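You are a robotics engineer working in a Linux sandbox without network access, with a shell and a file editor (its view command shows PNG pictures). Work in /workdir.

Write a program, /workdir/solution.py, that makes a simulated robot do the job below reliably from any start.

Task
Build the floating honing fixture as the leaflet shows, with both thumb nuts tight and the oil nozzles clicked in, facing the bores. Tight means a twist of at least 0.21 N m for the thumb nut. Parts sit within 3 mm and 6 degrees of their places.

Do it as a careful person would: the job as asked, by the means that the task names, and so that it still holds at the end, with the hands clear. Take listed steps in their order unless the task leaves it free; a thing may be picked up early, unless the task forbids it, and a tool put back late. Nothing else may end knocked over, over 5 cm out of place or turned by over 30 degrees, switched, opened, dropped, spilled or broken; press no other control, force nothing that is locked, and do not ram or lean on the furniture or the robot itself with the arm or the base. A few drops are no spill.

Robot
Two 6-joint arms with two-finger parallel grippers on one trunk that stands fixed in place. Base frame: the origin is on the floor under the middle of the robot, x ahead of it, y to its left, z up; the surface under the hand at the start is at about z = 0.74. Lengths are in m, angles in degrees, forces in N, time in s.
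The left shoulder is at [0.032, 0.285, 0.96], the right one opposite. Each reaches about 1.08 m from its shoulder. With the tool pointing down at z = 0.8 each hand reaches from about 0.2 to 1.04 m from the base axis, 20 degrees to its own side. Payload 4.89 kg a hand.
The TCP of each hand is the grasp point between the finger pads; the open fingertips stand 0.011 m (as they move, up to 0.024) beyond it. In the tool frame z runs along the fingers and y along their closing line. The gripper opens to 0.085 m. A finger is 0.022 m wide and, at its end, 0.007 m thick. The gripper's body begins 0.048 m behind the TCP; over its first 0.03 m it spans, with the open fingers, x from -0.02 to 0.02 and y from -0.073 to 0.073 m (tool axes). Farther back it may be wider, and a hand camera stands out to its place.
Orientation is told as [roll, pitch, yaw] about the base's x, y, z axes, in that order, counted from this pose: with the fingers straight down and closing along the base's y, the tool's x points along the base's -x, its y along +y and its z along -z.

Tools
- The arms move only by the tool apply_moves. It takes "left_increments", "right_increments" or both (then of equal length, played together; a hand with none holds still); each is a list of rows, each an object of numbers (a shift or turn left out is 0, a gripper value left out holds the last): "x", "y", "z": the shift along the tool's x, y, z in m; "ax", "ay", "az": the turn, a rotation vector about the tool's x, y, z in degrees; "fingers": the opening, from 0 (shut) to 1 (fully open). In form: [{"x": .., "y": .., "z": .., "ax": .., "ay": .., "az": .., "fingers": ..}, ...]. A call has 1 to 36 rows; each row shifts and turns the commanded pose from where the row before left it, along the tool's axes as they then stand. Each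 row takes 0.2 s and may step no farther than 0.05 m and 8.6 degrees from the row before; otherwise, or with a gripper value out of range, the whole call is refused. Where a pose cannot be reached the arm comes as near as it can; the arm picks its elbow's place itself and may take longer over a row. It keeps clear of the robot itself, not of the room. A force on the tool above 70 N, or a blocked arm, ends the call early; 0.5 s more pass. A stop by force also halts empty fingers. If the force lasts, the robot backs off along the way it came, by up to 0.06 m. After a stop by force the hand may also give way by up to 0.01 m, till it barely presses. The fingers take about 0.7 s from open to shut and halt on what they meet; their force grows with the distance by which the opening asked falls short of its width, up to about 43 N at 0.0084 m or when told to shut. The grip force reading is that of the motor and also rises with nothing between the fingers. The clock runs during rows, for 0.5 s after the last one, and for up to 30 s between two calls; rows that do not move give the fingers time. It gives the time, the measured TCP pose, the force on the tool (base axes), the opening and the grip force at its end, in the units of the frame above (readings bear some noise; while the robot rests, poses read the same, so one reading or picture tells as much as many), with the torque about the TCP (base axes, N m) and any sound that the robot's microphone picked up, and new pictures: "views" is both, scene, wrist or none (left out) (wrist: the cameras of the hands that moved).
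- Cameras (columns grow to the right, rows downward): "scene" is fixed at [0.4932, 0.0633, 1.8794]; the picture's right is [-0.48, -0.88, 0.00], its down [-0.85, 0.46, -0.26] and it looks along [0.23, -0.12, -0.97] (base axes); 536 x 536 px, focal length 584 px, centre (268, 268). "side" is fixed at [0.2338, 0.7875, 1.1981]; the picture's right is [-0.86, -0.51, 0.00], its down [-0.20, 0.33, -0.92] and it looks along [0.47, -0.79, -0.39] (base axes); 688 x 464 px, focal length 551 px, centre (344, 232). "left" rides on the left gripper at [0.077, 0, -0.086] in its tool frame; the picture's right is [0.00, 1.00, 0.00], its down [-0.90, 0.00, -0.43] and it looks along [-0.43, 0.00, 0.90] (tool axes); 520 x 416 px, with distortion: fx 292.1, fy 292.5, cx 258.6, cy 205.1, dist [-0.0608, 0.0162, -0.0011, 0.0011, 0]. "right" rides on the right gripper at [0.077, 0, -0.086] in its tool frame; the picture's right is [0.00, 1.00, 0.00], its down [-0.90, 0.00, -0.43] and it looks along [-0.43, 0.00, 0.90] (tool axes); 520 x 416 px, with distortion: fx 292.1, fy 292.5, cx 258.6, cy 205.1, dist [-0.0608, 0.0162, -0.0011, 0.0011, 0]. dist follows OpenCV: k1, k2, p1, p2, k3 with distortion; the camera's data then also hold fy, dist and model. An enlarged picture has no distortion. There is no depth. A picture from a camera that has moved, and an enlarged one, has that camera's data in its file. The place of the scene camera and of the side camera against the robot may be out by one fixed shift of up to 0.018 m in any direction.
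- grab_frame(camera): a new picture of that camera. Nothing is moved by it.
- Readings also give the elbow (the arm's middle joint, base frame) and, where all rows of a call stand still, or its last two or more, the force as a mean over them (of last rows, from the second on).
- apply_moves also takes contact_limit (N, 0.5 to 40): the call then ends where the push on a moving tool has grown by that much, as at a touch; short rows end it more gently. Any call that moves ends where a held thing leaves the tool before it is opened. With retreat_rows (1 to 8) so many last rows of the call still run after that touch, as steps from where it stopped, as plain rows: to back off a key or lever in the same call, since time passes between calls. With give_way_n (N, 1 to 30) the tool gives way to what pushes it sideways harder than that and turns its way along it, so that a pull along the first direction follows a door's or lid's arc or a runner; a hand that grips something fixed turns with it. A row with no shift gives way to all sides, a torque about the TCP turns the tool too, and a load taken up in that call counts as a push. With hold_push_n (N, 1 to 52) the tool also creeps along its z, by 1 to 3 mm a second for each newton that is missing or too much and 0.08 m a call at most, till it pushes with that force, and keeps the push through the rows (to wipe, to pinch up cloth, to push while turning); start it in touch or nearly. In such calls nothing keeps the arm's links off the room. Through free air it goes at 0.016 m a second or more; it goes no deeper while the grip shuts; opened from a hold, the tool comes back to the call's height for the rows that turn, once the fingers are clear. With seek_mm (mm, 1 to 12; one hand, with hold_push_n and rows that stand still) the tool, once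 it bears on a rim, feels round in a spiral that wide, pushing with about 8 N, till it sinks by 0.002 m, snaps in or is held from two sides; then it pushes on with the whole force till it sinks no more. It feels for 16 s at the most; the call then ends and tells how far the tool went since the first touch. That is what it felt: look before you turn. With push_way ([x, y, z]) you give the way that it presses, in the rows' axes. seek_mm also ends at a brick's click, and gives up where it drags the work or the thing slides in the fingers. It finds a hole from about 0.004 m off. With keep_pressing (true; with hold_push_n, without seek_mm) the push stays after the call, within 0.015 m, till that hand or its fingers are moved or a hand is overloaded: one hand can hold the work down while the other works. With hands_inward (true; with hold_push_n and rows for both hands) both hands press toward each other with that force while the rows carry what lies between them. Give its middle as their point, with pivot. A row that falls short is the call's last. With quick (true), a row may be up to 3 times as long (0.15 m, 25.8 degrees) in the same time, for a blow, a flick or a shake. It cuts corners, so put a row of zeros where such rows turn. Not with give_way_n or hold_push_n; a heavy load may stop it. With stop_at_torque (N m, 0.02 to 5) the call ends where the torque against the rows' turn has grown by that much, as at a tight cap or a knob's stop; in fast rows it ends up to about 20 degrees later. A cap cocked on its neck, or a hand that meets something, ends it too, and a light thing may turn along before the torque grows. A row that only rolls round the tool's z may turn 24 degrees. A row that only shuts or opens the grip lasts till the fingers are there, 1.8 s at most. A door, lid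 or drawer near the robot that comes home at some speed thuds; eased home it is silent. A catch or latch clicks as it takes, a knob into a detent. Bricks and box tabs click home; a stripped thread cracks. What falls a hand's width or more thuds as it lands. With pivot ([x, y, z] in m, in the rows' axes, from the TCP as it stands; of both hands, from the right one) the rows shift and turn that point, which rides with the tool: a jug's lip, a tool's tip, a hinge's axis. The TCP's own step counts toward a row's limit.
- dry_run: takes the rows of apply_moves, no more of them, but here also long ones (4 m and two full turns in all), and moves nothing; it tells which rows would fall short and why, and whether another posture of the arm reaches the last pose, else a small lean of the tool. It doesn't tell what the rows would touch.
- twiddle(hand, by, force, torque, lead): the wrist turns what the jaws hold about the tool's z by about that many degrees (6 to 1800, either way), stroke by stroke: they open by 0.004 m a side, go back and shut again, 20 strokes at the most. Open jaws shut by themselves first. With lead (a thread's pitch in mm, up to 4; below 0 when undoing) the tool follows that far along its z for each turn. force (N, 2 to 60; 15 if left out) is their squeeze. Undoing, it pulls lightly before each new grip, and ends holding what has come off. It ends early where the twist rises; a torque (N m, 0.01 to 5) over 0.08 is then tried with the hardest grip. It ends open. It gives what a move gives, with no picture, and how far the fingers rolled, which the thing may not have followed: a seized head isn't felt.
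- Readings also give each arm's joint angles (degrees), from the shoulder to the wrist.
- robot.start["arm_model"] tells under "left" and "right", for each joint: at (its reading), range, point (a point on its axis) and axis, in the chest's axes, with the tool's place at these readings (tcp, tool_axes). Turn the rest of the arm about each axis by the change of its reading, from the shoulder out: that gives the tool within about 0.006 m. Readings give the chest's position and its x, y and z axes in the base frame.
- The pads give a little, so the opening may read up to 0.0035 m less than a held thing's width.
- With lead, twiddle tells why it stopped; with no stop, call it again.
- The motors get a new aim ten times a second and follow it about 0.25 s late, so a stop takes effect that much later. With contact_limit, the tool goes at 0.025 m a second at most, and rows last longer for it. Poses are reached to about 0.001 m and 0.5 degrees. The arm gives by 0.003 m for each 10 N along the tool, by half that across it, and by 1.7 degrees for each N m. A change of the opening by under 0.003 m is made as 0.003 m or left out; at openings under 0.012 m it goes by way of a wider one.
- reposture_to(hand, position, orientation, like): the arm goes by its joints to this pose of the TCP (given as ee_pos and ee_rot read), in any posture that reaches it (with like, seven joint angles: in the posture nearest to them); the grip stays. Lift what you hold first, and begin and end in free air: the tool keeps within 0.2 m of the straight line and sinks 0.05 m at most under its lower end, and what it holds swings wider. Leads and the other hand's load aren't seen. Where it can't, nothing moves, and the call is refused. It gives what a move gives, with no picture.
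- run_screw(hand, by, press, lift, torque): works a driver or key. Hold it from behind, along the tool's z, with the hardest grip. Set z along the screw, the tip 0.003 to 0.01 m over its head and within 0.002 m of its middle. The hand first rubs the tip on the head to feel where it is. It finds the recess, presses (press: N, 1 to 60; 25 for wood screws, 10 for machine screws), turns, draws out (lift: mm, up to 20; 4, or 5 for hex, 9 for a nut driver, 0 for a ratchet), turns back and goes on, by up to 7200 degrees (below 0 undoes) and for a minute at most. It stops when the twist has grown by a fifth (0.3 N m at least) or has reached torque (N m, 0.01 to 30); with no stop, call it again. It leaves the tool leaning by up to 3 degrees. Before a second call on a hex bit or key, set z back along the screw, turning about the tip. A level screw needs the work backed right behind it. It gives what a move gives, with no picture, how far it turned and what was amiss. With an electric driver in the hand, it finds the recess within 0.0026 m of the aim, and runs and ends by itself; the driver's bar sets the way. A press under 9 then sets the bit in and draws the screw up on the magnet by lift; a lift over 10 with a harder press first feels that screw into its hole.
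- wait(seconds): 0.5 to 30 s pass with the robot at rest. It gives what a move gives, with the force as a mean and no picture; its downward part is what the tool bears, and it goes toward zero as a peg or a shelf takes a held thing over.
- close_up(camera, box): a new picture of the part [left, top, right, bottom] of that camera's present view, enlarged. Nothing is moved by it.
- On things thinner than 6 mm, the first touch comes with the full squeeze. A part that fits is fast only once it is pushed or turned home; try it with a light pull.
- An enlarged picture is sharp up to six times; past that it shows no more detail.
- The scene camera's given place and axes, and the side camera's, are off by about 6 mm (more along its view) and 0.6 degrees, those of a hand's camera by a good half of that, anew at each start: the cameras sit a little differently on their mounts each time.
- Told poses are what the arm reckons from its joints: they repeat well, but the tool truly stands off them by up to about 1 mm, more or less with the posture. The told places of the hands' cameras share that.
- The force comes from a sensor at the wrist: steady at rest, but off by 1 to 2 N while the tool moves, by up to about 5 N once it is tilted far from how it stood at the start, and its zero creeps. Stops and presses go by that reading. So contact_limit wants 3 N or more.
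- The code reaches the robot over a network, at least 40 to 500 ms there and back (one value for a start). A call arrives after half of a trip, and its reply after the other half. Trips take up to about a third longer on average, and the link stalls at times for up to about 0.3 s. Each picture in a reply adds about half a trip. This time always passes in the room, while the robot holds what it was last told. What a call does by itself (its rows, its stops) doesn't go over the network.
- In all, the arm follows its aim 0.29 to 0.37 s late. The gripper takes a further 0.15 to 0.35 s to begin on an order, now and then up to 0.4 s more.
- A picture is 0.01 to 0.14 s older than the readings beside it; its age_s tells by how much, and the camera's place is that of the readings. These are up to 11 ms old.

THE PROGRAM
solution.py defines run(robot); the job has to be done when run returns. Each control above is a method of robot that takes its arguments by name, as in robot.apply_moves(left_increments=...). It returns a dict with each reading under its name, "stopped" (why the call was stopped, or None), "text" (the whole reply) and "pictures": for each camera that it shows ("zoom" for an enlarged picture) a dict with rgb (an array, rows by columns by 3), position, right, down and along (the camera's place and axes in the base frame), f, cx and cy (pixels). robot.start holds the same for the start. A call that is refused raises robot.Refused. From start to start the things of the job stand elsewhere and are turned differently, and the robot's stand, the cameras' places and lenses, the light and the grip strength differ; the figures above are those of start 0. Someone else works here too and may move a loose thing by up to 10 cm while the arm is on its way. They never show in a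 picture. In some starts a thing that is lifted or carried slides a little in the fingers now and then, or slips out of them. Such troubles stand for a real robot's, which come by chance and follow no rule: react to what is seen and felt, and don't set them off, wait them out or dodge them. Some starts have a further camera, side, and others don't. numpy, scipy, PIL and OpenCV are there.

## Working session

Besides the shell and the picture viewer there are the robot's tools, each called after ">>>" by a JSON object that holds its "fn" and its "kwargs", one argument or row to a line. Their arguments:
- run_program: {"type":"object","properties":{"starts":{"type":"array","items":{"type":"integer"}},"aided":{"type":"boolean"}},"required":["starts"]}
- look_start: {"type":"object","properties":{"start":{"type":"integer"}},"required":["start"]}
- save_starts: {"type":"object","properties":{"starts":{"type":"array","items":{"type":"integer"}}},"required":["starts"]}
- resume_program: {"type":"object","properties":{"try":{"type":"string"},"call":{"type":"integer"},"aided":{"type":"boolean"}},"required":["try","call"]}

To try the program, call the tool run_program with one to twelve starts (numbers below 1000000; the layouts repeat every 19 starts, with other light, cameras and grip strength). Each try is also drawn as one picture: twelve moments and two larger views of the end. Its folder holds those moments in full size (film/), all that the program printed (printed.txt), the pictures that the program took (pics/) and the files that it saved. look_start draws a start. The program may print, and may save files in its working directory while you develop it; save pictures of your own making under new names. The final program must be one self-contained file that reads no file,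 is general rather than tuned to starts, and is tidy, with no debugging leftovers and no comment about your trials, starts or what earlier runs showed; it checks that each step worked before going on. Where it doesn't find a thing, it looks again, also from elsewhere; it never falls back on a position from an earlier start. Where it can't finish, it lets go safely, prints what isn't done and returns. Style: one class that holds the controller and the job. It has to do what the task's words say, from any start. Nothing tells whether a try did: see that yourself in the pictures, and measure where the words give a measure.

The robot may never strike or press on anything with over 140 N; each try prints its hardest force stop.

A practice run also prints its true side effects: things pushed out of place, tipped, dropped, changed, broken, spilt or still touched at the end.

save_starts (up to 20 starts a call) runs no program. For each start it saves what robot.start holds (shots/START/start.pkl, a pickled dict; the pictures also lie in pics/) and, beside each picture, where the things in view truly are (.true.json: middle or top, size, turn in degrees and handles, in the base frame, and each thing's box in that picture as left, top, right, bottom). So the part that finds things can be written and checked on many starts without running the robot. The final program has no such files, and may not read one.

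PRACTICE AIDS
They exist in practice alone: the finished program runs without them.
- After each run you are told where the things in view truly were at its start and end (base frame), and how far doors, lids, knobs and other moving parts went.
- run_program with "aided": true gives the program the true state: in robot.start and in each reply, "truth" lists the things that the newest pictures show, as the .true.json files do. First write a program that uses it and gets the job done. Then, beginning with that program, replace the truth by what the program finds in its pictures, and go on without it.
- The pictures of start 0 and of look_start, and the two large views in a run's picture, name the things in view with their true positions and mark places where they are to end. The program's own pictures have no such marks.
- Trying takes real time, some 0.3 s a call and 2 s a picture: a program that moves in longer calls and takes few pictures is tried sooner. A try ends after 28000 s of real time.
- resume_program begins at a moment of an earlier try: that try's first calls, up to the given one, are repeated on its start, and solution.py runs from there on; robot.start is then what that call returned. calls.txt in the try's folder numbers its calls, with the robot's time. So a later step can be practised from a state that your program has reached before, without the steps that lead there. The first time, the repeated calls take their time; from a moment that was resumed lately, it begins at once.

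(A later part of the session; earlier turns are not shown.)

```bash
cd /workdir; ls src; cat build.sh; wc -l src/*.py; grep -n "def " src/5_job.py
```

```text
1_geometry.py
2_shapes.py
3_vision.py
4_planning.py
5_job.py
#!/bin/bash
cd /workdir; cat src/[0-9]*.py > main.py; cp main.py solution.py
for f in "$@"; do cat $f >> solution.py; done
   157 src/1_geometry.py
   218 src/2_shapes.py
   402 src/3_vision.py
   542 src/4_planning.py
   829 src/5_job.py
  2148 total
14:def plan_of(cost, hand, part, pick, place=None, drag=None):
20:    def __init__(self, robot):
41:    def shoulder_of(self, hand):
46:    def tool(self, hand):
51:    def opening(self, hand):
54:    def call(self, control, **arguments):
65:    def play(self, hand, rows, **options):
73:    def move(self, hand, *goals, stride=32.0, **options):
86:    def miss(self, hand, goal):
89:    def reach(self, hand, *goals, within=3.0, **options):
98:    def rise(self, hand, height):
101:    def set_opening(self, hand, opening):
105:    def travel(self, hand, goal):
123:    def other(hand):
126:    def park(self, hand):
138:    def ground(self, *ignored):
142:    def close_up(self, camera, box_of_pixels):
145:    def sharp_picture(self, camera, count):
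152:    def scene_view(self):
158:    def hand_view(self, hand, points=None):
174:    def viewpoint(self, hand, point, roll, offset):
180:    def look_down_at(self, hand, point, roll, offset):
185:    def touch_plate(self, hand):
202:    def calibrate(self, hand):
221:    def move_world(self, plate_pose):
230:    def get_bearings(self):
249:    def survey(self):
257:    def covers(self):
262:    def look_around(self):
274:    def part_view(self, hand, part, margin=8):
280:    def inspect(self, hand, part):
307:    def inspect_seat(self, hand, part, place):
320:    def inspect_hold(self, hand, watcher=None):
340:    def inspect_plate(self, hand):
350:    def pick_options(self, hand, part, ground, grips=None):
355:        def extra_cost(pose):
361:    def loose(self, kind=None):
364:    def plan_aside(self, part, patience=2):
384:    def plan_drags(self, part, ground):
408:    def plan_cramped(self, part, ground):
415:    def plan_shoves(self, part, ground):
435:    def plan_direct(self, part, places):
454:    def put_options(self, hand, kind, place, ground):
458:    def plan(self, kind, places):
484:    def plan_look(self, part):
489:    def on_plate(self):
492:    def meeting(self, giver, grip, width, puts):
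509:    def free_spot(self, hand, up):
534:    def put_option(self, hand, target):
551:    def close_on(self, hand, part, grip):
561:    def come_down(self, hand, part, pick):
569:    def grasp(self, hand, part, pick):
573:    def let_go(self, hand, opening, height=HOVER):
580:    def set_aside(self, hand):
594:    def drag(self, hand, part, pick, way):
611:    def fetch(self, kind, places):
641:    def hand_over(self, giver, place):
665:    def feel_down(self, hand, tool, depth):
671:    def lower_in(self, hand, kind, place):
690:    def screw_down(self, hand):
708:    def click_in(self, hand, put):
730:    def turn_back(self, hand, part, put, turn):
736:    def centre_nest(self, nest):
756:    def open_places(self, kind):
760:    def fit_part(self, kind):
789:    def clear_hands(self):
800:    def persist(self, action, *arguments, survey=False):
816:    def build(self):
828:def run(robot):
```

```bash
cd /workdir; sed -n 1,350p src/5_job.py
```

```text
# ---------------------------------------------------------------------------------------------
# The controller and the job. A step that goes wrong raises RuntimeError and is tried again.
# ---------------------------------------------------------------------------------------------

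HOVER = 60.0
TABLE_GUESS = 740.0
NUT_TORQUE, NUT_PITCH, NUT_RUN = 0.3, 1.25, 2200
GRIP_PUSH = 30
TRIES = 10


def plan_of(cost, hand, part, pick, place=None, drag=None):
    """What to do next with a part: bring it to a place, drag it that way, or else set it aside."""
    return Record(cost=cost, hand=hand, part=part, pick=pick, place=place, drag=drag)


class FixtureBuilder:
    def __init__(self, robot):
        self.robot = robot
        self.readings = dict(robot.start)
        self.lenses = robot.start["pictures"]
        self.shoulders = {hand: self.shoulder_of(hand) for hand in HANDS}
        self.mounts = {hand: inverse(self.tool(hand)) @ told_pose(self.lenses[hand]) for hand in HANDS}
        self.corrections = {camera: np.eye(4) for camera in self.lenses}
        self.woods = {camera: wood_chroma(picture["rgb"]) for camera, picture in self.lenses.items()}
        self.table = TABLE_GUESS
        self.plate = None
        self.plate_poses = {}  # as each arm reckons it
        self.things = []
        self.holds = dict.fromkeys(HANDS)
        self.doubts = []  # finds that a closer look did not bear out
        self.drops = []  # where something left the fingers
        self.snags = []  # tool poses at which the fingers met something
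        self.clicked = False
        self.shaken = False  # whether a mishap may have pushed the nests

    # ---- Moving -------------------------------------------------------------------------------

    def shoulder_of(self, hand):
        points = self.readings["arm_model"][hand]["point"]
        local = np.array([points[0][0], points[0][1], points[1][2]])
        return 1000 * (self.readings["chest position"] + local @ np.array(self.readings["chest axes"]))

    def tool(self, hand):
        pose = frame(1000 * np.array(self.readings[hand + "_ee_pos"]))
        pose[:3, :3] = Rotation.from_euler("xyz", self.readings[hand + "_ee_rot"], degrees=True).as_matrix()
        return pose @ DOWN

    def opening(self, hand):
        return 1000 * self.readings[hand + "_opening"]

    def call(self, control, **arguments):
        """Runs a control of the robot, notes its readings and sees that nothing has left the fingers."""
        self.readings.update(getattr(self.robot, control)(**arguments))
        self.clicked |= "snap" in self.readings["text"] or "click" in self.readings["text"]
        for hand, hold in self.holds.items():
            if hold and self.opening(hand) < hold.width - 6:
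                self.holds[hand] = None
                self.drops.append(self.tool(hand)[:2, 3])
                raise RuntimeError(f"the {hold.part.kind} has slipped out of the {hand} hand")
        return self.readings["stopped"]

    def play(self, hand, rows, **options):
        """Plays rows till they end or are stopped; tells why they were stopped."""
        for first in range(0, len(rows), 36):
            stopped = self.call("apply_moves", **{hand + "_increments": rows[first:first + 36]}, **options)
            if stopped:
                return stopped
        return None

    def move(self, hand, *goals, stride=32.0, **options):
        """Moves in straight lines through the poses; tells why it was stopped."""
        rows, pose = [], self.tool(hand)
        for goal in goals:
            way = inverse(pose) @ goal
            count = int(max(norm(way[:3, 3]) / stride, norm(turn_of(way)) / 8.3)) + 1
            turn = turn_of(way) / count
            for index in range(count):
                shift = way[:3, 3] @ frame(turn=index * turn)[:3, :3] / count / 1000
                rows.append(dict(zip(("x", "y", "z", "ax", "ay", "az"), map(float, (*shift, *turn)))))
            pose = goal
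        return self.play(hand, rows, **options)

    def miss(self, hand, goal):
        return apart(self.tool(hand), goal)

    def reach(self, hand, *goals, within=3.0, **options):
        """Moves through free air and sees that the last pose is reached."""
        stopped = self.move(hand, *goals, **options)
        for _ in range(2):
            if not stopped and self.miss(hand, goals[-1]) > within:
                stopped = self.move(hand, goals[-1], **options)
        if stopped or self.miss(hand, goals[-1]) > 6:
            raise RuntimeError(f"the {hand} hand did not get through: {stopped or 'out of reach'}")

    def rise(self, hand, height):
        self.reach(hand, within_reach(self.shoulders[hand], shifted(self.tool(hand), height * Z)), stride=15)

    def set_opening(self, hand, opening):
        if abs(self.opening(hand) - opening) > 2:
            self.play(hand, [{"fingers": float(np.clip(opening / FULL_OPENING, 0, 1))}])

    def travel(self, hand, goal):
        """Up, across and down to a pose, with the hand, its load and the arm clear of all things."""
        shoulder, hold, start = self.shoulders[hand], self.holds[hand], self.tool(hand)
        if self.miss(hand, goal) < 2:
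            return
        if not self.holds[self.other(hand)]:
            self.park(self.other(hand))
        clouds = hand_clouds(hold.width, hold.width) if hold else hand_clouds(0, FULL_OPENING)
        load = np.vstack([*clouds, carry(hold.grip, SHAPES[hold.part.kind].cloud[::5])] if hold else clouds)
        way = clear_way(shoulder, arc(shoulder, start, goal), load, self.ground().wide)
        if way[0][2, 3] > start[2, 3] + 3:
            self.reach(hand, way[0], within=6, stride=20)
        self.reach(hand, *way[1:], stride=45)
        goal = within_reach(shoulder, goal)
        if self.miss(hand, goal) > 3:
            self.reach(hand, goal, stride=20, contact_limit=12)

    @staticmethod
    def other(hand):
        return HANDS[hand == "left"]

    def park(self, hand):
        """Takes a hand to its own side, out of the other's way and out of the scene camera's."""
        shoulder, start = self.shoulders[hand], self.tool(hand)
        goal = frame(shoulder + (300, 130 * np.sign(shoulder[1]), 40)) @ DOWN
        if self.miss(hand, goal) > 20:
            way = [within_reach(shoulder, shifted(pose, max(0, self.table + 190 - pose[2, 3]) * Z))
                   for pose in arc(shoulder, start, goal)]
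            self.reach(hand, way[0], within=6, stride=20)
            self.reach(hand, *way[1:], within=6, stride=45)

    # ---- Looking ------------------------------------------------------------------------------

    def ground(self, *ignored):
        held = [hold.part for hold in self.holds.values() if hold]
        return relief(without(self.things, *ignored, *held), self.table)

    def close_up(self, camera, box_of_pixels):
        return self.robot.close_up(camera=camera, box=[int(edge) for edge in box_of_pixels])["pictures"]["zoom"]

    def sharp_picture(self, camera, count):
        """The camera's whole view, from count by count enlarged parts."""
        height, width = self.lenses[camera]["rgb"].shape[:2]
        size = np.array([width, height]) // count + 2
        corners = product(*(np.linspace(0, end, count).astype(int) for end in (width, height) - size))
        return mosaic([self.close_up(camera, (*corner, *(corner + size))) for corner in corners])

    def scene_view(self):
        for hand in HANDS:
            self.park(hand)
        picture = self.sharp_picture("scene", 3)
        return view_of(picture, told_pose(picture) @ self.corrections["scene"], self.woods["scene"])

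    def hand_view(self, hand, points=None):
        """A view from a hand's camera, enlarged to the given points."""
        lens, tool = self.lenses[hand], self.tool(hand)
        size = np.array(lens["rgb"].shape[1::-1])
        low, span = np.zeros(2), size
        if points is not None:
            camera = Record(pose=tool @ self.mounts[hand], f=lens["f"], centre=np.array([lens["cx"], lens["cy"]]))
            pixels = np.clip(project(camera, points), 0, size)
            span = size * np.clip(((np.ptp(pixels, axis=0) + 30) / size).max(), 0.2, 1)
            low = np.clip((pixels.min(0) + pixels.max(0) - span) / 2, 0, size - span)
        picture = self.close_up(hand, (*low, *(low + span)))
        opening = self.holds[hand].width if self.holds[hand] else self.opening(hand)
        fingers, body = hand_solids(opening, opening)
        return view_of(picture, told_pose(picture) @ self.corrections[hand], self.woods[hand],
                       placed(fingers + body[:3], tool))

    def viewpoint(self, hand, point, roll, offset):
        """The hand upright, rolled against its arm, with the point at that offset from it."""
        shoulder = self.shoulders[hand]
        tool = frame(point, (posture(shoulder, frame(point) @ DOWN).swivel - roll) * Z) @ DOWN
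        return within_reach(shoulder, tool @ frame(-np.array(offset)))

    def look_down_at(self, hand, point, roll, offset):
        self.travel(hand, self.viewpoint(hand, point, roll, offset))
        self.set_opening(hand, FULL_OPENING)
        return self.hand_view(hand)

    def touch_plate(self, hand):
        """The height at which this hand's fingertips meet the plate."""
        ground, shoulder = self.ground(), self.shoulders[hand]
        spots = carry(self.plate.pose, grid((-30, 30), spread(75, 15)))
        yaw = heading(self.plate.pose[:3, 0])
        tools = [frame(spot + (tip_reach(0) + 2) * Z, yaw * Z) @ DOWN for spot in spots]
        middle = self.plate.pose[1, 3]
        tool = min(tools, key=lambda pose: access(shoulder, pose, 0, ground)[0] + 0.004 * abs(pose[1, 3] - middle))
        self.travel(hand, shifted(tool, 25 * Z))
        self.set_opening(hand, 0)
        self.reach(hand, shifted(tool, 8 * Z), contact_limit=6)
        if not self.move(hand, shifted(tool, -14 * Z), stride=1.2, contact_limit=4):
            raise RuntimeError("the fingers did not meet the plate")
        height = self.tool(hand)[2, 3] - tip_reach(0)
        self.rise(hand, 30)
        return height

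    def calibrate(self, hand):
        """Finds how the hand's camera sits, and where the plate is for this arm, from several views."""
        shape, views = SHAPES["plate"], []
        for roll, offset in ((-120, (20, 0, 150)), (0, (40, 90, 210)), (0, (40, -90, 210)), (120, (10, 0, 130))):
            views.append(self.look_down_at(hand, carry(self.plate.pose, 12 * X), roll, offset))
            views[-1].blockers += solids_of(thing for thing in self.things if thing.loose)
        fits = [search(shape, [self.plate.pose], grid(spread(40, 2), spread(40, 2)), view, 3.0,
                       [5, 5, 20, 0.01, 0.01, 2], 1)[0] for view in views]
        self.move_world(frame(np.mean([found.pose[:3, 3] for found in fits], axis=0),
                              np.mean([heading(found.pose[:3, 0]) for found in fits]) * Z))
        pose = self.plate.pose.copy()
        pose[2, 3] = self.touch_plate(hand)
        result = fit(shape, pose, views, [5, 5, 0.01, 0.01, 0.01, 2], 4.0, mount_slack=[4, 4, 4, 0.6, 0.6, 0.6])
        if result.support < 0.6:
            raise RuntimeError(f"the {hand} camera does not show the plate clearly")
        self.corrections[hand] = self.corrections[hand] @ result.mount
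        self.plate_poses[hand] = result.pose
        self.move_world(result.pose)

    def move_world(self, plate_pose):
        """Takes everything known along with a better measure of the plate."""
        change = plate_pose @ inverse(self.plate.pose)
        for thing in self.things:
            thing.pose = change @ thing.pose
        camera = told_pose(self.lenses["scene"])
        self.corrections["scene"] = inverse(camera) @ change @ camera @ self.corrections["scene"]
        self.table = plate_pose[2, 3] - PLATE_HEIGHT

    def get_bearings(self):
        """Finds the plate and all that is round it, and ties the three cameras to it."""
        view = self.scene_view()
        plates = find_plate(view, self.table)
        if not plates or plates[0].merit < 0.5:
            raise RuntimeError("the base plate is not to be seen")
        found = plates[0].pose
        pose = frame((*found[:2, 3], self.table + PLATE_HEIGHT), heading(found[:3, 0]) * Z)
        change = pose @ inverse(found)
        view.pose = change @ view.pose
        fit(SHAPES["plate"], pose, [view], [0.01] * 6, 2.0, mount_slack=[5, 5, 5, 0.3, 0.3, 0.3])
        self.corrections["scene"] = inverse(told_pose(self.lenses["scene"])) @ view.pose
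        self.plate = Record(kind="plate", pose=pose, loose=False)
        self.things = [self.plate] + find_surroundings(view, self.plate)
        self.things += find_loose_parts(view, self.things, self.table)
        for hand in HANDS:
            self.calibrate(hand)
        self.look_around()

    def survey(self):
        """Finds all loose parts anew; what was measured closely is kept where it still holds."""
        view, measured = self.scene_view(), [part for part in self.loose() if part.measured]
        self.things = without(self.things, *self.loose())
        for part in find_loose_parts(view, self.things, self.table, self.doubts, measured):
            self.things.append(next((old for old in measured if coincide(old, part)), part))
        self.look_around()

    def covers(self):
        """The bridge, if it lies on top of something that it may hide."""
        return [part for part in self.loose("bridge")
                if not part.moves and not lies_flat("bridge", part.pose, self.table)]

    def look_around(self):
        """Looks with the hands' cameras for the parts that the scene camera does not show: where
        something was dropped, then all over the bench."""
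        spots = self.drops[-1:] + [(x, side * y) for side in (1, -1)
                                   for x, y in ((780, 60), (780, 330), (620, 480), (520, 160))]
        for x, y in spots:
            if not any(lacking(self.things, kind) for kind in PART_COUNTS) or self.covers():
                return
            view = self.look_down_at(HANDS[int(y < 0)], (x, y, self.table), 0, (10, 0, 220))
            self.things += find_loose_parts(view, self.things, self.table, self.doubts)
        self.doubts = []

    def part_view(self, hand, part, margin=8):
        reach = SHAPES[part.kind].extent + margin
        view = self.hand_view(hand, np.vstack([centre_of(part) + reach * spokes(8), cloud_of(part)[::7]]))
        view.blockers += solids_of(near(without(self.things, part), centre_of(part), 60))
        return view

    def inspect(self, hand, part):
        """Measures a loose part closely with the hand's camera."""
        shape, view = unmarked(SHAPES[part.kind]), self.part_view(hand, part)
        fixed = near(without(self.things, *self.loose()), centre_of(part), 80)
        lowest = cloud_of(part)[:, 2].min()
        turns, lifts = (0,), (0,)
        if part.kind in ("bridge", "nozzle") or lowest > self.table + 3:
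            lifts = [lift for lift in spread(15, 3) if lowest + lift > self.table - 4]
        if not upright(part.pose):
            turns = (0, -5, 5)
        poses = [turned_about(part.pose, turn * Z, centre_of(part)) for turn in turns]
        fits = search(shape, poses, grid(spread(14, 2), spread(14, 2), lifts), view, 2.0, [3, 3, 4, 6, 6, 6])
        best = likeliest(shape, fits, fixed, self.table)
        if best.merit < 0.66:
            wider = self.part_view(hand, part, 40)
            claim(wider, [(SHAPES[thing.kind], thing.pose) for thing in fixed], 1.0)
            other = likeliest(shape, find_again(part.kind, wider, part.pose), fixed, self.table)
            if other.merit > max(best.merit + 0.06, 0.55):
                best, view = other, wider
        part.measured = best.merit > 0.45
        if not part.measured:
            self.doubts.append(Record(kind=part.kind, pose=part.pose))
            raise RuntimeError(f"the {part.kind} is not where it was seen")
        floor = floor_at(self.plate, carry(best.pose, shape.middle))
        props = solids_of(near(without(self.things, part), centre_of(part), shape.extent + 40))
        part.pose = settled(part.kind, best, view, floor, props)

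    def inspect_seat(self, hand, part, place):
        """Sees that a part, which has just been let go, sits at its place; tells how far it is turned."""
        shape, seat = SHAPES[part.kind], self.plate_poses[hand] @ place
        part.pose = seat
        view = self.part_view(hand, part)
        found = fit(shape, seat, [view], [2, 2, 1.5, 2, 2, 1], 2.0)
        part.pose = turned_to_match(part.kind, found.pose, view)
        way = inverse(seat) @ part.pose
        off, tilt = norm(way[:3, 3] * (1, 1, 0.8)), angle_between(way[:3, 2], Z)
        if found.merit < 0.45 or off > STEPS[part.kind].play or tilt > 5:
            raise RuntimeError(f"the {part.kind} does not sit right")
        return wrapped(heading(way[:3, 0]), SYMMETRY.get(part.kind, 1))

    def inspect_hold(self, hand, watcher=None):
        """Measures how the part sits in the fingers, as it may have slid; the other hand may watch."""
        hold, tool = self.holds[hand], self.tool(hand)
        kind, shape, pose = hold.part.kind, SHAPES[hold.part.kind], tool @ hold.grip
        pads = carry(tool, (tip_reach(hold.width) - 5) * Z)
        poses = [turned_about(pose, turn * tool[:3, 1], pads) for turn in sorted(spread(15, 3), key=abs)]
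        view = self.hand_view(watcher or hand, np.vstack([carry(each, shape.cloud[::7]) for each in poses[:7]]))
        view.blockers += solids_of(near(without(self.things, hold.part), carry(pose, shape.middle), 80))
        if watcher:
            view.blockers += placed(sum(hand_solids(hold.width, hold.width), []), tool)
        shifts = grid(spread(9, 1.5), spread(3, 1.5), spread(9, 1.5)) @ tool[:3, :3].T
        roll = 10 if kind == "nozzle" else 1.5
        fits = [fit(shape, pose, [view], [1, 1, 0.3, roll / 3, 1.5, 2], 1.0, tool)]
        fits += [fit(shape, each, [view], [1, 1, 1.5, roll / 3, 1.5, 2], 1.0, tool) for each in poses]
        fits += search(shape, poses, shifts, view, 1.5, [3, 2, 3, roll, 6, 3], 2, tool)
        best = max(fits, key=lambda found: found.support + 0.1 * found.colour + 0.05 * (found is fits[0]))
        if best.support < 0.45:
            raise RuntimeError(f"the {kind} sits askew in the {hand} hand")
        hold.grip = inverse(tool) @ (turned_to_match(kind, best.pose, view) if kind in SYMMETRY else best.pose)

    def inspect_plate(self, hand):
        """Measures the plate anew for this arm as it now stands."""
        view, hold = self.hand_view(hand), self.holds[hand]
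        view.blockers += placed(SHAPES[hold.part.kind].solids, self.tool(hand) @ hold.grip)
        view.blockers += solids_of(near(without(self.things, self.plate, hold.part), self.plate.pose[:3, 3], 140))
        found = fit(SHAPES["plate"], self.plate_poses[hand], [view], [0.8, 0.8, 0.01, 0.01, 0.01, 0.1], 1.2)
        return found.pose if found.support > 0.5 else self.plate_poses[hand]

    # ---- Planning -----------------------------------------------------------------------------

    def pick_options(self, hand, part, ground, grips=None):
```

```bash
cd /workdir; sed -n 350,829p src/5_job.py
```

```text
    def pick_options(self, hand, part, ground, grips=None):
        """The grips that a hand can make on a part. Those near to where the hand is cost a little
        less, and those where the fingers have met something before cost much more."""
        tool, grips = self.tool(hand), grips or grips_of(part.kind, part.pose)

        def extra_cost(pose):
            snags = sum(apart(snag, pose) < 18 for snag in self.snags)
            return min(apart(tool, shifted(pose, HOVER * Z)) / 40, 0.8) + 15 * snags

        return grip_options(self.shoulders[hand], grips, part.pose, ground, 40, extra_cost)

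    def loose(self, kind=None):
        return [thing for thing in self.things if thing.loose and kind in (None, thing.kind)]

    def plan_aside(self, part, patience=2):
        """The grip that moves a part to a free spot, or else one of the parts that are in its way."""
        others = near(without(self.loose(), part), centre_of(part), 150)
        others.sort(key=lambda other: gap_between(other, part))
        covers = [other for other in others if lies_on(other, part)]
        ground = self.ground(part)
        plans = [plan_of(pick.cost + 7 * (1 + part.moves), hand, part, pick)
                 for hand in HANDS if not covers for pick in self.pick_options(hand, part, ground).values()]
        for other in (covers or others[:4]) if patience else ():
            if not plans and (covers or any(self.pick_options(hand, part, self.ground(part, other)) for hand in HANDS)):
                plans = [altered(plan, cost=plan.cost + 7) for plan in self.plan_aside(other, patience - 1)]
        if not plans and not covers and part.kind == "bridge":
            plans = self.plan_drags(part, ground)
        if not plans and not covers and part.measured:
            plans = self.plan_shoves(part, ground) or self.plan_cramped(part, ground)
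        for other in others[:3] if patience and part.measured else ():
            if not plans and not other.moves and gap_between(other, part) < 45:
                plans = self.plan_aside(other, 0)
        return sorted(plans, key=lambda plan: plan.cost)[:1]

    def plan_drags(self, part, ground):
        """The clear ways to slide the bridge, where it cannot be lifted, to where it can be, or else
        toward an arm."""
        cloud, plans = cloud_of(part)[::7], []
        picks = [(hand, pick) for hand in HANDS
                 for pick in self.pick_options(hand, part, ground, dragging_grips()).values()]
        picks.sort(key=lambda each: each[1].cost)
        for way in spokes(48):
            fitting = picks[:4] + picks[4::6]
            for drag in np.arange(20, 241, 20)[:, None] * way:
                fitting = [(hand, pick) for hand, pick in fitting if
                           access(self.shoulders[hand], shifted(pick.tool, drag), pick.grip.width, ground)[0] < np.inf]
                if not fitting or heights_over(ground.easy, cloud + drag).min() < -2:
                    break
                hand, pick = fitting[0]
                gain = -np.diff(norm(centre_of(part) + [0 * drag, drag] - self.shoulders[hand]))[0]
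                plans.append(plan_of(60 + pick.cost - gain / 8, hand, part, pick, drag=drag))
        for plan in sorted(plans, key=lambda each: each.cost):
            moved = shifted(part.pose, plan.drag)
            if any(access(shoulder, moved @ grip.pose, grip.width, ground)[0] < 4
                   for grip in standing_grips("bridge")[::3] for shoulder in self.shoulders.values()):
                return [plan]
        return [plan for plan in plans if plan.cost < 59 + plan.pick.cost]

    def plan_cramped(self, part, ground):
        """Grips with the edges of the pads, and with little room round the hand."""
        grips = [altered(grip, pose=grip.pose @ frame((side, 0, -back)))
                 for grip in grips_of(part.kind, part.pose) for side, back in product((-6, 6), (0, 5))]
        return [plan_of(100 + pick.cost, hand, part, pick) for hand in HANDS
                for pick in self.pick_options(hand, part, altered(ground, wide=ground.easy), grips).values()]

    def plan_shoves(self, part, ground):
        """The clear ways to push a part, which cannot be gripped where it lies, with the shut fingers."""
        cloud, with_part, plans = cloud_of(part)[::3], self.ground(), []
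        for way in (spin(Z, heading(self.plate.pose[:3, 0]) + turn)[:3, 0] for turn in np.arange(0, 360, 22.5)):
            rubs = [(heights_over(ground.tight, cloud + gone * way) < -2).sum() for gone in range(0, 71, 10)]
            length = 10 * np.argmax(np.append(rubs, np.inf) > rubs[0] + 1) - 10
            options = []
            for hand, shoulder in self.shoulders.items() if length >= 30 else ():
                for tool, cost in shoving_poses(shoulder, part, way):
                    cost += access(shoulder, tool, 0, with_part)[0]
                    for gone in range(length, 0, -10) if cost < np.inf else ():
                        cost += access(shoulder, shifted(tool, gone * way), 0, ground)[0] / 5
                    options.append(plan_of(cost, hand, part, Record(tool=tool, opening=0), drag=length * way))
            for plan in sorted((option for option in options if option.cost < np.inf), key=lambda each: each.cost)[:1]:
                moved = Record(kind=part.kind, pose=shifted(part.pose, (length - 7) * way))
                picks = [pick.cost for hand in HANDS for pick in self.pick_options(hand, moved, ground).values()]
                plan.cost += 60 + min(picks + [80]) + centre_of(moved)[0] / 20
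                plans.append(plan)
        return plans

    def plan_direct(self, part, places):
        """The grips after which a part can go to one of the places without being set down."""
        ground, plans = self.ground(part), []
        if any(lies_on(other, part) for other in near(without(self.loose(), part), centre_of(part), 100)):
            return plans
        for hand in HANDS:
            picks = self.pick_options(hand, part, ground)
            for place in places if picks else ():
                lying = part.kind == "nozzle" and not upright(part.pose)
                puts = self.put_options(self.other(hand) if lying else hand, part.kind, place, ground)
                if lying:
                    meetings = [(pick, self.meeting(hand, inverse(pick.grip.pose), pick.grip.width, puts))
                                for key, pick in picks.items() if fit_to_pass_on(key)]
                    pairs = [(pick, meeting.cost / 2) for pick, meeting in meetings if meeting]
                else:
                    pairs = [(picks[key], puts[key].cost) for key in picks.keys() & puts.keys()]
                plans += [plan_of(pick.cost + 2 * cost, hand, part, pick, place) for pick, cost in pairs]
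        return plans

    def put_options(self, hand, kind, place, ground):
        grips = [grip for grip in standing_grips(kind) if kind != "thumb nut" or grip.key[0] == 0]
        return grip_options(self.shoulders[hand], grips, self.plate.pose @ place, ground, STEPS[kind].depth + 8)

    def plan(self, kind, places):
        """The next move on the way to bringing a part of this kind to one of the places."""
        on_plate = self.on_plate()
        if any(part.kind != kind for part in on_plate):
            parts = [part for part in on_plate if part.kind != kind]
            plans = [plan for part in parts for plan in self.plan_aside(part)]
        elif lacking(self.things, kind) and self.covers():
            parts = self.covers()
            plans = self.plan_aside(parts[0])
        else:
            parts = on_plate or self.loose(kind)
            plans = [plan for part in parts for plan in self.plan_direct(part, places)]
            ground = self.ground(*parts)
            if not plans and not any(self.put_options(hand, kind, place, ground) for hand in HANDS for place in places):
                spot = (self.plate.pose @ places[0])[:3, 3]
                parts = near(without(self.loose(), *parts), spot, 100)
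            if min((plan.cost for plan in plans), default=np.inf) > 9:
                plans += [plan for part in parts for plan in self.plan_aside(part)]
        plans += [self.plan_look(part) for part in parts if not part.measured]
        if not plans:
            self.doubts += [Record(kind=part.kind, pose=part.pose) for part in parts]
            for part in self.loose():
                part.measured = False
            raise RuntimeError(f"no {kind} can be gripped")
        return min(plans, key=lambda plan: plan.cost)

    def plan_look(self, part):
        """A close look at a part, for when no grip on it is known."""
        hand = HANDS[int(centre_of(part)[1] < 0)]
        return plan_of(500, hand, part, Record(tool=self.viewpoint(hand, centre_of(part), 0, (10, 0, 40))))

    def on_plate(self):
        return [part for part in self.loose() if lies_on(part, self.plate)]

    def meeting(self, giver, grip, width, puts):
        """Where the giver holds out a nozzle so that the other hand can take it by one of the puts' grips."""
        taker, best = self.other(giver), None
        side = np.sign(self.shoulders[taker][1])
        for put in sorted(puts.values(), key=lambda option: option.cost):
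            if best and put.cost > best.cost or not hands_clear(grip @ put.grip.pose, width, put.grip.width):
                continue
            for yaw, lean in product((0, -25, 25), (45, 30, 60)):
                pose = frame((620, 0, self.table + 130), yaw * Z) @ spin(X, -side * lean)
                pose = pose @ spin(Z, side * 90 - heading(grip[2, :3])) @ frame(-55 * Z)
                give, take = pose @ inverse(grip), pose @ put.grip.pose
                cost = 2 * put.cost + abs(yaw) / 25 + abs(lean - 45) / 15
                cost += strain(self.shoulders[giver], give) + strain(self.shoulders[taker], take)
                if max(give[2, 2], take[2, 2]) < -0.45 and cost < (best.cost if best else np.inf):
                    best = Record(cost=cost, tool=give, grip=put.grip)
        return best

    def free_spot(self, hand, up):
        """A tool pose that sets the held part down, that way up, on a clear spot which both arms reach.
        The top of a part that is yet to be stood up should not face away from them."""
        hold, shoulder, ground = self.holds[hand], self.shoulders[hand], self.ground()
        kind, tool = hold.part.kind, self.tool(hand)
        pose = levelled(kind, tool @ hold.grip, self.table, up)
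        tips = carry(pose @ inverse(hold.grip), hand_clouds(hold.width, hold.width + 9)[0])[:, 2].min()
        pose = shifted(pose, max(0, self.table + 1 - tips) * Z - carry(pose, SHAPES[kind].middle) * (1, 1, 0))
        room = cv2.distanceTransform((ground.tight < self.table + 1).astype(np.uint8), cv2.DIST_L2, 3)
        footprint, choices = carry(pose, SHAPES[kind].cloud[::23]), []
        for turn, spot in product(range(0, 360, 30), grid(range(530, 780, 20), spread(300, 20))):
            gap = pixel_values(room, map_cells(carry(frame(spot, turn * Z), footprint)), 0).min()
            if gap > 22:
                far = max(norm((spot - each)[:2]) for each in self.shoulders.values())
                goal = frame(spot, turn * Z) @ pose @ inverse(hold.grip)
                cost = max(0, 55 - gap) / 6 + max(0, far - 800) / 15 + norm((spot - tool[:3, 3])[:2]) / 200
                cost += 8 * (kind in ONE_WAY_UP) * max(0, (goal @ hold.grip)[0, 2] + 0.2)
                choices.append((cost + norm(turn_of(inverse(tool) @ goal)) / 120, goal))
        best = Record(cost=np.inf)
        for cost, goal in sorted(choices, key=lambda choice: choice[0]):
            if cost < best.cost:
                effort, opening = access(shoulder, goal, hold.width, ground)
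                best = min(best, Record(cost=cost + effort, tool=goal, opening=opening), key=lambda each: each.cost)
        return best if best.cost < np.inf else None

    def put_option(self, hand, target):
        """The best tool pose that brings the held part to a target. A nut has to be on the tool's axis."""
        hold, ground, tool = self.holds[hand], self.ground(), self.tool(hand)
        kind, options = hold.part.kind, []
        for pose in twins(kind, target):
            goal = pose @ inverse(hold.grip)
            cost, opening = access(self.shoulders[hand], shifted(goal, 1.5 * Z), hold.width, ground, STEPS[kind].depth)
            cost += norm(turn_of(inverse(tool) @ goal)) / 60
            options.append(Record(cost=cost, tool=goal, opening=opening, grip=hold))
        best = min(options, key=lambda option: option.cost)
        askew = angle_between(hold.grip[:3, 2], -Z) > 3 or norm(hold.grip[:2, 3]) > 2.5
        if best.cost == np.inf or kind == "thumb nut" and askew:
            raise RuntimeError(f"the {kind} cannot be put in as it is held")
        return best

    # ---- Handling -----------------------------------------------------------------------------

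    def close_on(self, hand, part, grip):
        """Shuts the fingers and sees that they have met something as wide as the part."""
        opening = self.opening(hand)
        self.set_opening(hand, 0)
        if abs(self.opening(hand) + 1 - grip.width) > 4.5:
            self.set_opening(hand, opening)
            self.doubts.append(Record(kind=part.kind, pose=part.pose))
            raise RuntimeError(f"the {hand} hand has missed the {part.kind}")
        self.holds[hand] = Record(part=part, grip=inverse(self.tool(hand)) @ part.pose, width=grip.width, up=grip.up)

    def come_down(self, hand, part, pick):
        """Lowers the fingers gently to either side of a part."""
        self.set_opening(hand, pick.opening)
        self.reach(hand, shifted(pick.tool, 35 * Z), within=1.0, stride=15)
        if self.move(hand, pick.tool, stride=4, contact_limit=6) and self.tool(hand)[2, 3] > pick.tool[2, 3] + 2:
            self.snags.append(pick.tool)
            raise RuntimeError(f"the fingers met something beside the {part.kind}")

    def grasp(self, hand, part, pick):
        self.come_down(hand, part, pick)
        self.close_on(hand, part, pick.grip)

    def let_go(self, hand, opening, height=HOVER):
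        hold, self.holds[hand] = self.holds[hand], None
        hold.part.pose = self.tool(hand) @ hold.grip
        self.set_opening(hand, opening)
        self.rise(hand, height)
        self.set_opening(hand, FULL_OPENING)

    def set_aside(self, hand):
        """Sets the held part down on a free spot of the table."""
        hold, part = self.holds[hand], self.holds[hand].part
        spot = self.free_spot(hand, hold.up) or self.free_spot(hand, -hold.grip[2, :3])
        if not spot:
            raise RuntimeError("there is no free spot on the table")
        self.travel(hand, shifted(spot.tool, 25 * Z))
        self.move(hand, shifted(spot.tool, -6 * Z), stride=3, contact_limit=4)
        self.let_go(hand, spot.opening)
        part.pose = levelled(part.kind, part.pose, self.table)
        if part.pose[2, 2] < -0.7 and part.kind not in ONE_WAY_UP:
            part.pose = overturned(part.kind, part.pose)
        part.moves += 1

    def drag(self, hand, part, pick, way):
        """Slides a part over the table: held, or pushed by the shut fingers."""
        if pick.opening:
            self.grasp(hand, part, pick)
        else:
            self.come_down(hand, part, pick)
        start, lift = self.tool(hand), (2 if pick.opening else 0) * Z
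        self.move(hand, shifted(start, lift), shifted(start, way + lift), stride=4, contact_limit=12)
        gone = self.tool(hand)[:3, 3] - start[:3, 3] - lift
        if pick.opening:
            self.move(hand, shifted(start, gone))
            self.let_go(hand, pick.opening)
        else:
            part.pose = shifted(part.pose, max(0, norm(gone) - 7) * unit(way))
            self.move(hand, shifted(start, gone - 4 * unit(way)))
            self.rise(hand, HOVER)

    def fetch(self, kind, places):
        """Ends with a part of this kind in a hand, gripped so that it can go to one of the places.
        A part is measured from over the planned grip, and again if that changes the plan."""
        seen = []
        for _ in range(24):
            if not self.loose(kind):
                self.look_around()
            plan = self.plan(kind, places)
            hand, part, hover = plan.hand, plan.part, shifted(plan.pick.tool, HOVER * Z)
            looks = sum(each is part for each in seen)
            if not looks or self.miss(hand, hover) > 30:
                self.travel(hand, hover)
                if looks < 3:
                    self.set_opening(hand, FULL_OPENING)
                    self.inspect(hand, part)
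                    seen.append(part)
                    continue
            if plan.drag is not None:
                self.drag(hand, part, plan.pick, plan.drag)
            else:
                self.grasp(hand, part, plan.pick)
                self.rise(hand, 25)
                if plan.place is not None:
                    return hand, plan.place
                self.set_aside(hand)
            if part.kind == "bridge" and any(lacking(self.things, each) for each in PART_COUNTS):
                self.survey()
            seen = []
        raise RuntimeError(f"no good grip on the {kind} was found")

    def hand_over(self, giver, place):
        """Passes a nozzle, held by its stem, to the other hand, which takes it by the head."""
        taker, hold = self.other(giver), self.holds[giver]
        self.inspect_hold(giver)
        meeting = self.meeting(giver, hold.grip, hold.width, self.put_options(taker, "nozzle", place, self.ground()))
        if not meeting:
            raise RuntimeError("the nozzle cannot be passed on as it is held")
        self.travel(giver, meeting.tool)
        self.travel(taker, self.tool(giver) @ hold.grip @ meeting.grip.pose @ frame(-55 * Z))
        self.set_opening(taker, FULL_OPENING)
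        self.inspect_hold(giver, taker)
        hold.part.pose = self.tool(giver) @ hold.grip
        tool = hold.part.pose @ meeting.grip.pose
        if norm(turn_of(inverse(self.tool(taker)) @ tool)) > 45:
            raise RuntimeError("the nozzle has turned in the fingers")
        self.set_opening(taker, 34)
        self.reach(taker, tool @ frame(-35 * Z), within=1.0, stride=10)
        self.reach(taker, tool, stride=4, contact_limit=6)
        self.close_on(taker, hold.part, meeting.grip)
        self.holds[giver] = None
        self.set_opening(giver, 34)
        self.reach(giver, self.tool(giver) @ frame(-80 * Z), stride=15)
        return taker

    def feel_down(self, hand, tool, depth):
        """Lowers the held part toward a tool pose till it meets something; tells how far short it stops."""
        self.reach(hand, shifted(tool, (depth + 5) * Z), within=0.6, stride=8)
        self.move(hand, shifted(tool, -3.5 * Z), stride=2.5, contact_limit=9)
        return self.tool(hand)[2, 3] - tool[2, 3]

    def lower_in(self, hand, kind, place):
        """Lines the held part up over its place and lowers it as far as it goes by itself. As a nozzle
        goes in only a little way, it feels for the plate beside its hole where that is in doubt."""
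        step, put = STEPS[kind], self.put_option(hand, self.plate_poses[hand] @ place)
        self.travel(hand, shifted(put.tool, step.hover * Z))
        for attempt in range(3):
            self.inspect_hold(hand)
            seat = self.inspect_plate(hand) @ place
            put, rest = self.put_option(hand, seat), step.rest
            if self.miss(hand, shifted(put.tool, step.hover * Z)) > 45:
                self.travel(hand, shifted(put.tool, step.hover * Z))
            if attempt and kind == "nozzle":
                rest = self.feel_down(hand, shifted(put.tool, 12 * seat[:3, 0]), step.depth) - 2
                self.rise(hand, 6)
            if self.feel_down(hand, put.tool, step.depth) < rest:
                return put
            self.rise(hand, put.tool[2, 3] + step.hover - self.tool(hand)[2, 3])
        raise RuntimeError(f"the {kind} does not go in")

    def screw_down(self, hand):
        """Starts a nut on its stud and runs it down till it has twice stood the twist. A nut that
        jams on the way, or never comes tight, is taken off again."""
        self.play(hand, [{"az": 10.0}] * 9, hold_push_n=5)
        hold, self.holds[hand] = self.holds[hand], None
        rolled = stops = 0
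        while stops < 2 and rolled < 2 * NUT_RUN:
            stopped = self.call("twiddle", hand=hand, by=900, torque=NUT_TORQUE, lead=NUT_PITCH)
            stops = stops + 1 if "torque" in (stopped or "") else 0
            rolled += max(self.readings["fingers rolled"], 100)
        if stops == 2 and rolled > 0.7 * NUT_RUN:
            return self.rise(hand, HOVER)
        for _ in range(5):
            if "come off" in (self.call("twiddle", hand=hand, by=-900, lead=-NUT_PITCH) or ""):
                self.holds[hand] = hold
                break
        raise RuntimeError("the thumb nut does not run down its stud")

    def click_in(self, hand, put):
        """Pushes a nozzle into its hole till it is heard to take. Where that needs more than the grip
        can hold, the shut fingers press on its head."""
        part = self.holds[hand].part
        self.move(hand, shifted(put.tool, -9 * Z), stride=1.5, contact_limit=GRIP_PUSH)
        self.move(hand, shifted(self.tool(hand), 3 * Z))
        self.let_go(hand, put.opening, put.tool[2, 3] + HOVER - self.tool(hand)[2, 3])
        if not self.clicked:
            self.inspect(hand, part)
            tool = put.tool.copy()
            tool[:3, 3] = carry(part.pose, 92 * Z) - tip_reach(0) * tool[:3, 2]
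            self.set_opening(hand, 0)
            self.reach(hand, shifted(tool, 10 * Z), within=0.6, stride=10)
            self.move(hand, shifted(tool, -5 * Z), stride=1.5, contact_limit=4)
            for force in (15, 25, 35, 44, 52):
                if not self.clicked:
                    self.play(hand, [{}] * 6, hold_push_n=force, push_way=(-tool[2, :3]).tolist())
            self.rise(hand, 40)
            self.set_opening(hand, FULL_OPENING)
        if not self.clicked:
            raise RuntimeError("the nozzle does not click in")

    def turn_back(self, hand, part, put, turn):
        """Turns a nozzle in its hole."""
        self.grasp(hand, part, altered(put, tool=turned_about(put.tool, turn * Z, part.pose[:3, 3])))
        self.reach(hand, put.tool, within=0.6)
        self.let_go(hand, put.opening)

    def centre_nest(self, nest):
        """A nest floats along its slots. If it has been pushed off its middle, the fingers squeeze it back."""
        grips = [grip.pose for grip in standing_grips("nest") if grip.key[0] == 0 and abs(grip.pose[0, 1]) > 0.99]
        tools = [(hand, self.plate_poses[hand] @ nest.place @ frame(3 * Z) @ grip)
                 for hand in HANDS for grip in grips]
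        hand, tool = min(tools, key=lambda each: strain(self.shoulders[each[0]], shifted(each[1], HOVER * Z)))
        self.travel(hand, shifted(tool, HOVER * Z))
        self.set_opening(hand, FULL_OPENING)
        seat, view = self.plate_poses[hand] @ nest.place, self.part_view(hand, nest, 14)
        view.blockers = [solid for solid in view.blockers if norm(solid[0][:2, 3] - seat[:2, 3]) > 1]
        fits = search(SHAPES["nest"], [seat], spread(12, 1)[:, None] * seat[:3, 0], view, 1.0, [2] + [0.3] * 5, 3)
        off = min((norm(found.pose[:2, 3] - seat[:2, 3]) for found in fits[:1] if found.support > 0.4), default=9)
        if off > 1.5:
            self.come_down(hand, nest, Record(tool=tool, opening=62 + 2 * off))
            self.set_opening(hand, 52)
            self.set_opening(hand, 64)
            self.rise(hand, HOVER)

    # ---- The job ------------------------------------------------------------------------------

    def open_places(self, kind):
        taken = [thing.place for thing in self.things if thing.kind == kind and not thing.loose]
        return without(STEPS[kind].places, *taken)

    def fit_part(self, kind):
        """Brings a part of this kind to one of its open places and makes it fast there."""
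        if self.shaken and not self.on_plate():
            nozzles = [thing.place[1, 3] for thing in self.things if thing.kind == "nozzle" and not thing.loose]
            for nest in self.things:
                if nest.kind == "nest" and not nest.loose and nest.place[1, 3] not in nozzles:
                    self.centre_nest(nest)
            self.shaken = False
        hand, place = self.fetch(kind, self.open_places(kind))
        part = self.holds[hand].part
        if kind == "nozzle" and not upright(part.pose):
            hand = self.hand_over(hand, place)
        self.clicked = False
        put = self.lower_in(hand, kind, place)
        if kind == "thumb nut":
            self.screw_down(hand)
        elif kind == "nozzle":
            self.click_in(hand, put)
        else:
            self.let_go(hand, put.opening)
        turn = self.inspect_seat(hand, part, place)
        for _ in range(3):
            if kind == "nozzle" and abs(turn) > 3:
                self.turn_back(hand, part, put, turn)
                turn = self.inspect_seat(hand, part, place)
        if abs(turn) > 5:
            raise RuntimeError(f"the {kind} is turned the wrong way")
        part.pose, part.loose, part.place = self.plate.pose @ place, False, place

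    def clear_hands(self):
        """Draws the hands out of whatever they were at, sets down what they hold and parks them."""
        for hand in sorted(HANDS, key=lambda each: bool(self.holds[each])):
            tool = self.tool(hand)
            if not self.holds[hand] and norm(tool[:3, 3] - self.tool(self.other(hand))[:3, 3]) < 150:
                self.reach(hand, tool @ frame(-60 * Z), stride=15)
            if self.holds[hand]:
                self.set_aside(hand)
            self.park(hand)
            self.set_opening(hand, FULL_OPENING)

    def persist(self, action, *arguments, survey=False):
        """Does a step and tells whether it worked. After a mishap it clears the hands, looks at the
        table anew if that is asked for, and tries again."""
        for attempt in range(TRIES):
            try:
                if attempt:
                    self.clear_hands()
                if attempt and survey:
                    self.survey()
                action(*arguments)
                return True
            except (RuntimeError, self.robot.Refused, ValueError, LookupError, cv2.error) as mishap:
                print(f"Mishap: {mishap}.")
                self.shaken = True
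        return False

    def build(self):
        """Takes the leaflet's steps in their order, and stops at one that cannot be done."""
        going = self.persist(self.get_bearings)
        for kind in STEPS:
            while going and self.open_places(kind):
                going = self.persist(self.fit_part, kind, survey=True)
        missing = [f"{len(self.open_places(kind))} x {kind}" for kind in STEPS if self.open_places(kind)]
        print("Not fitted: " + ", ".join(missing) if missing else "The fixture is built.")
        if not self.persist(self.clear_hands):
            print("The hands are not clear.")


def run(robot):
    FixtureBuilder(robot).build()
```

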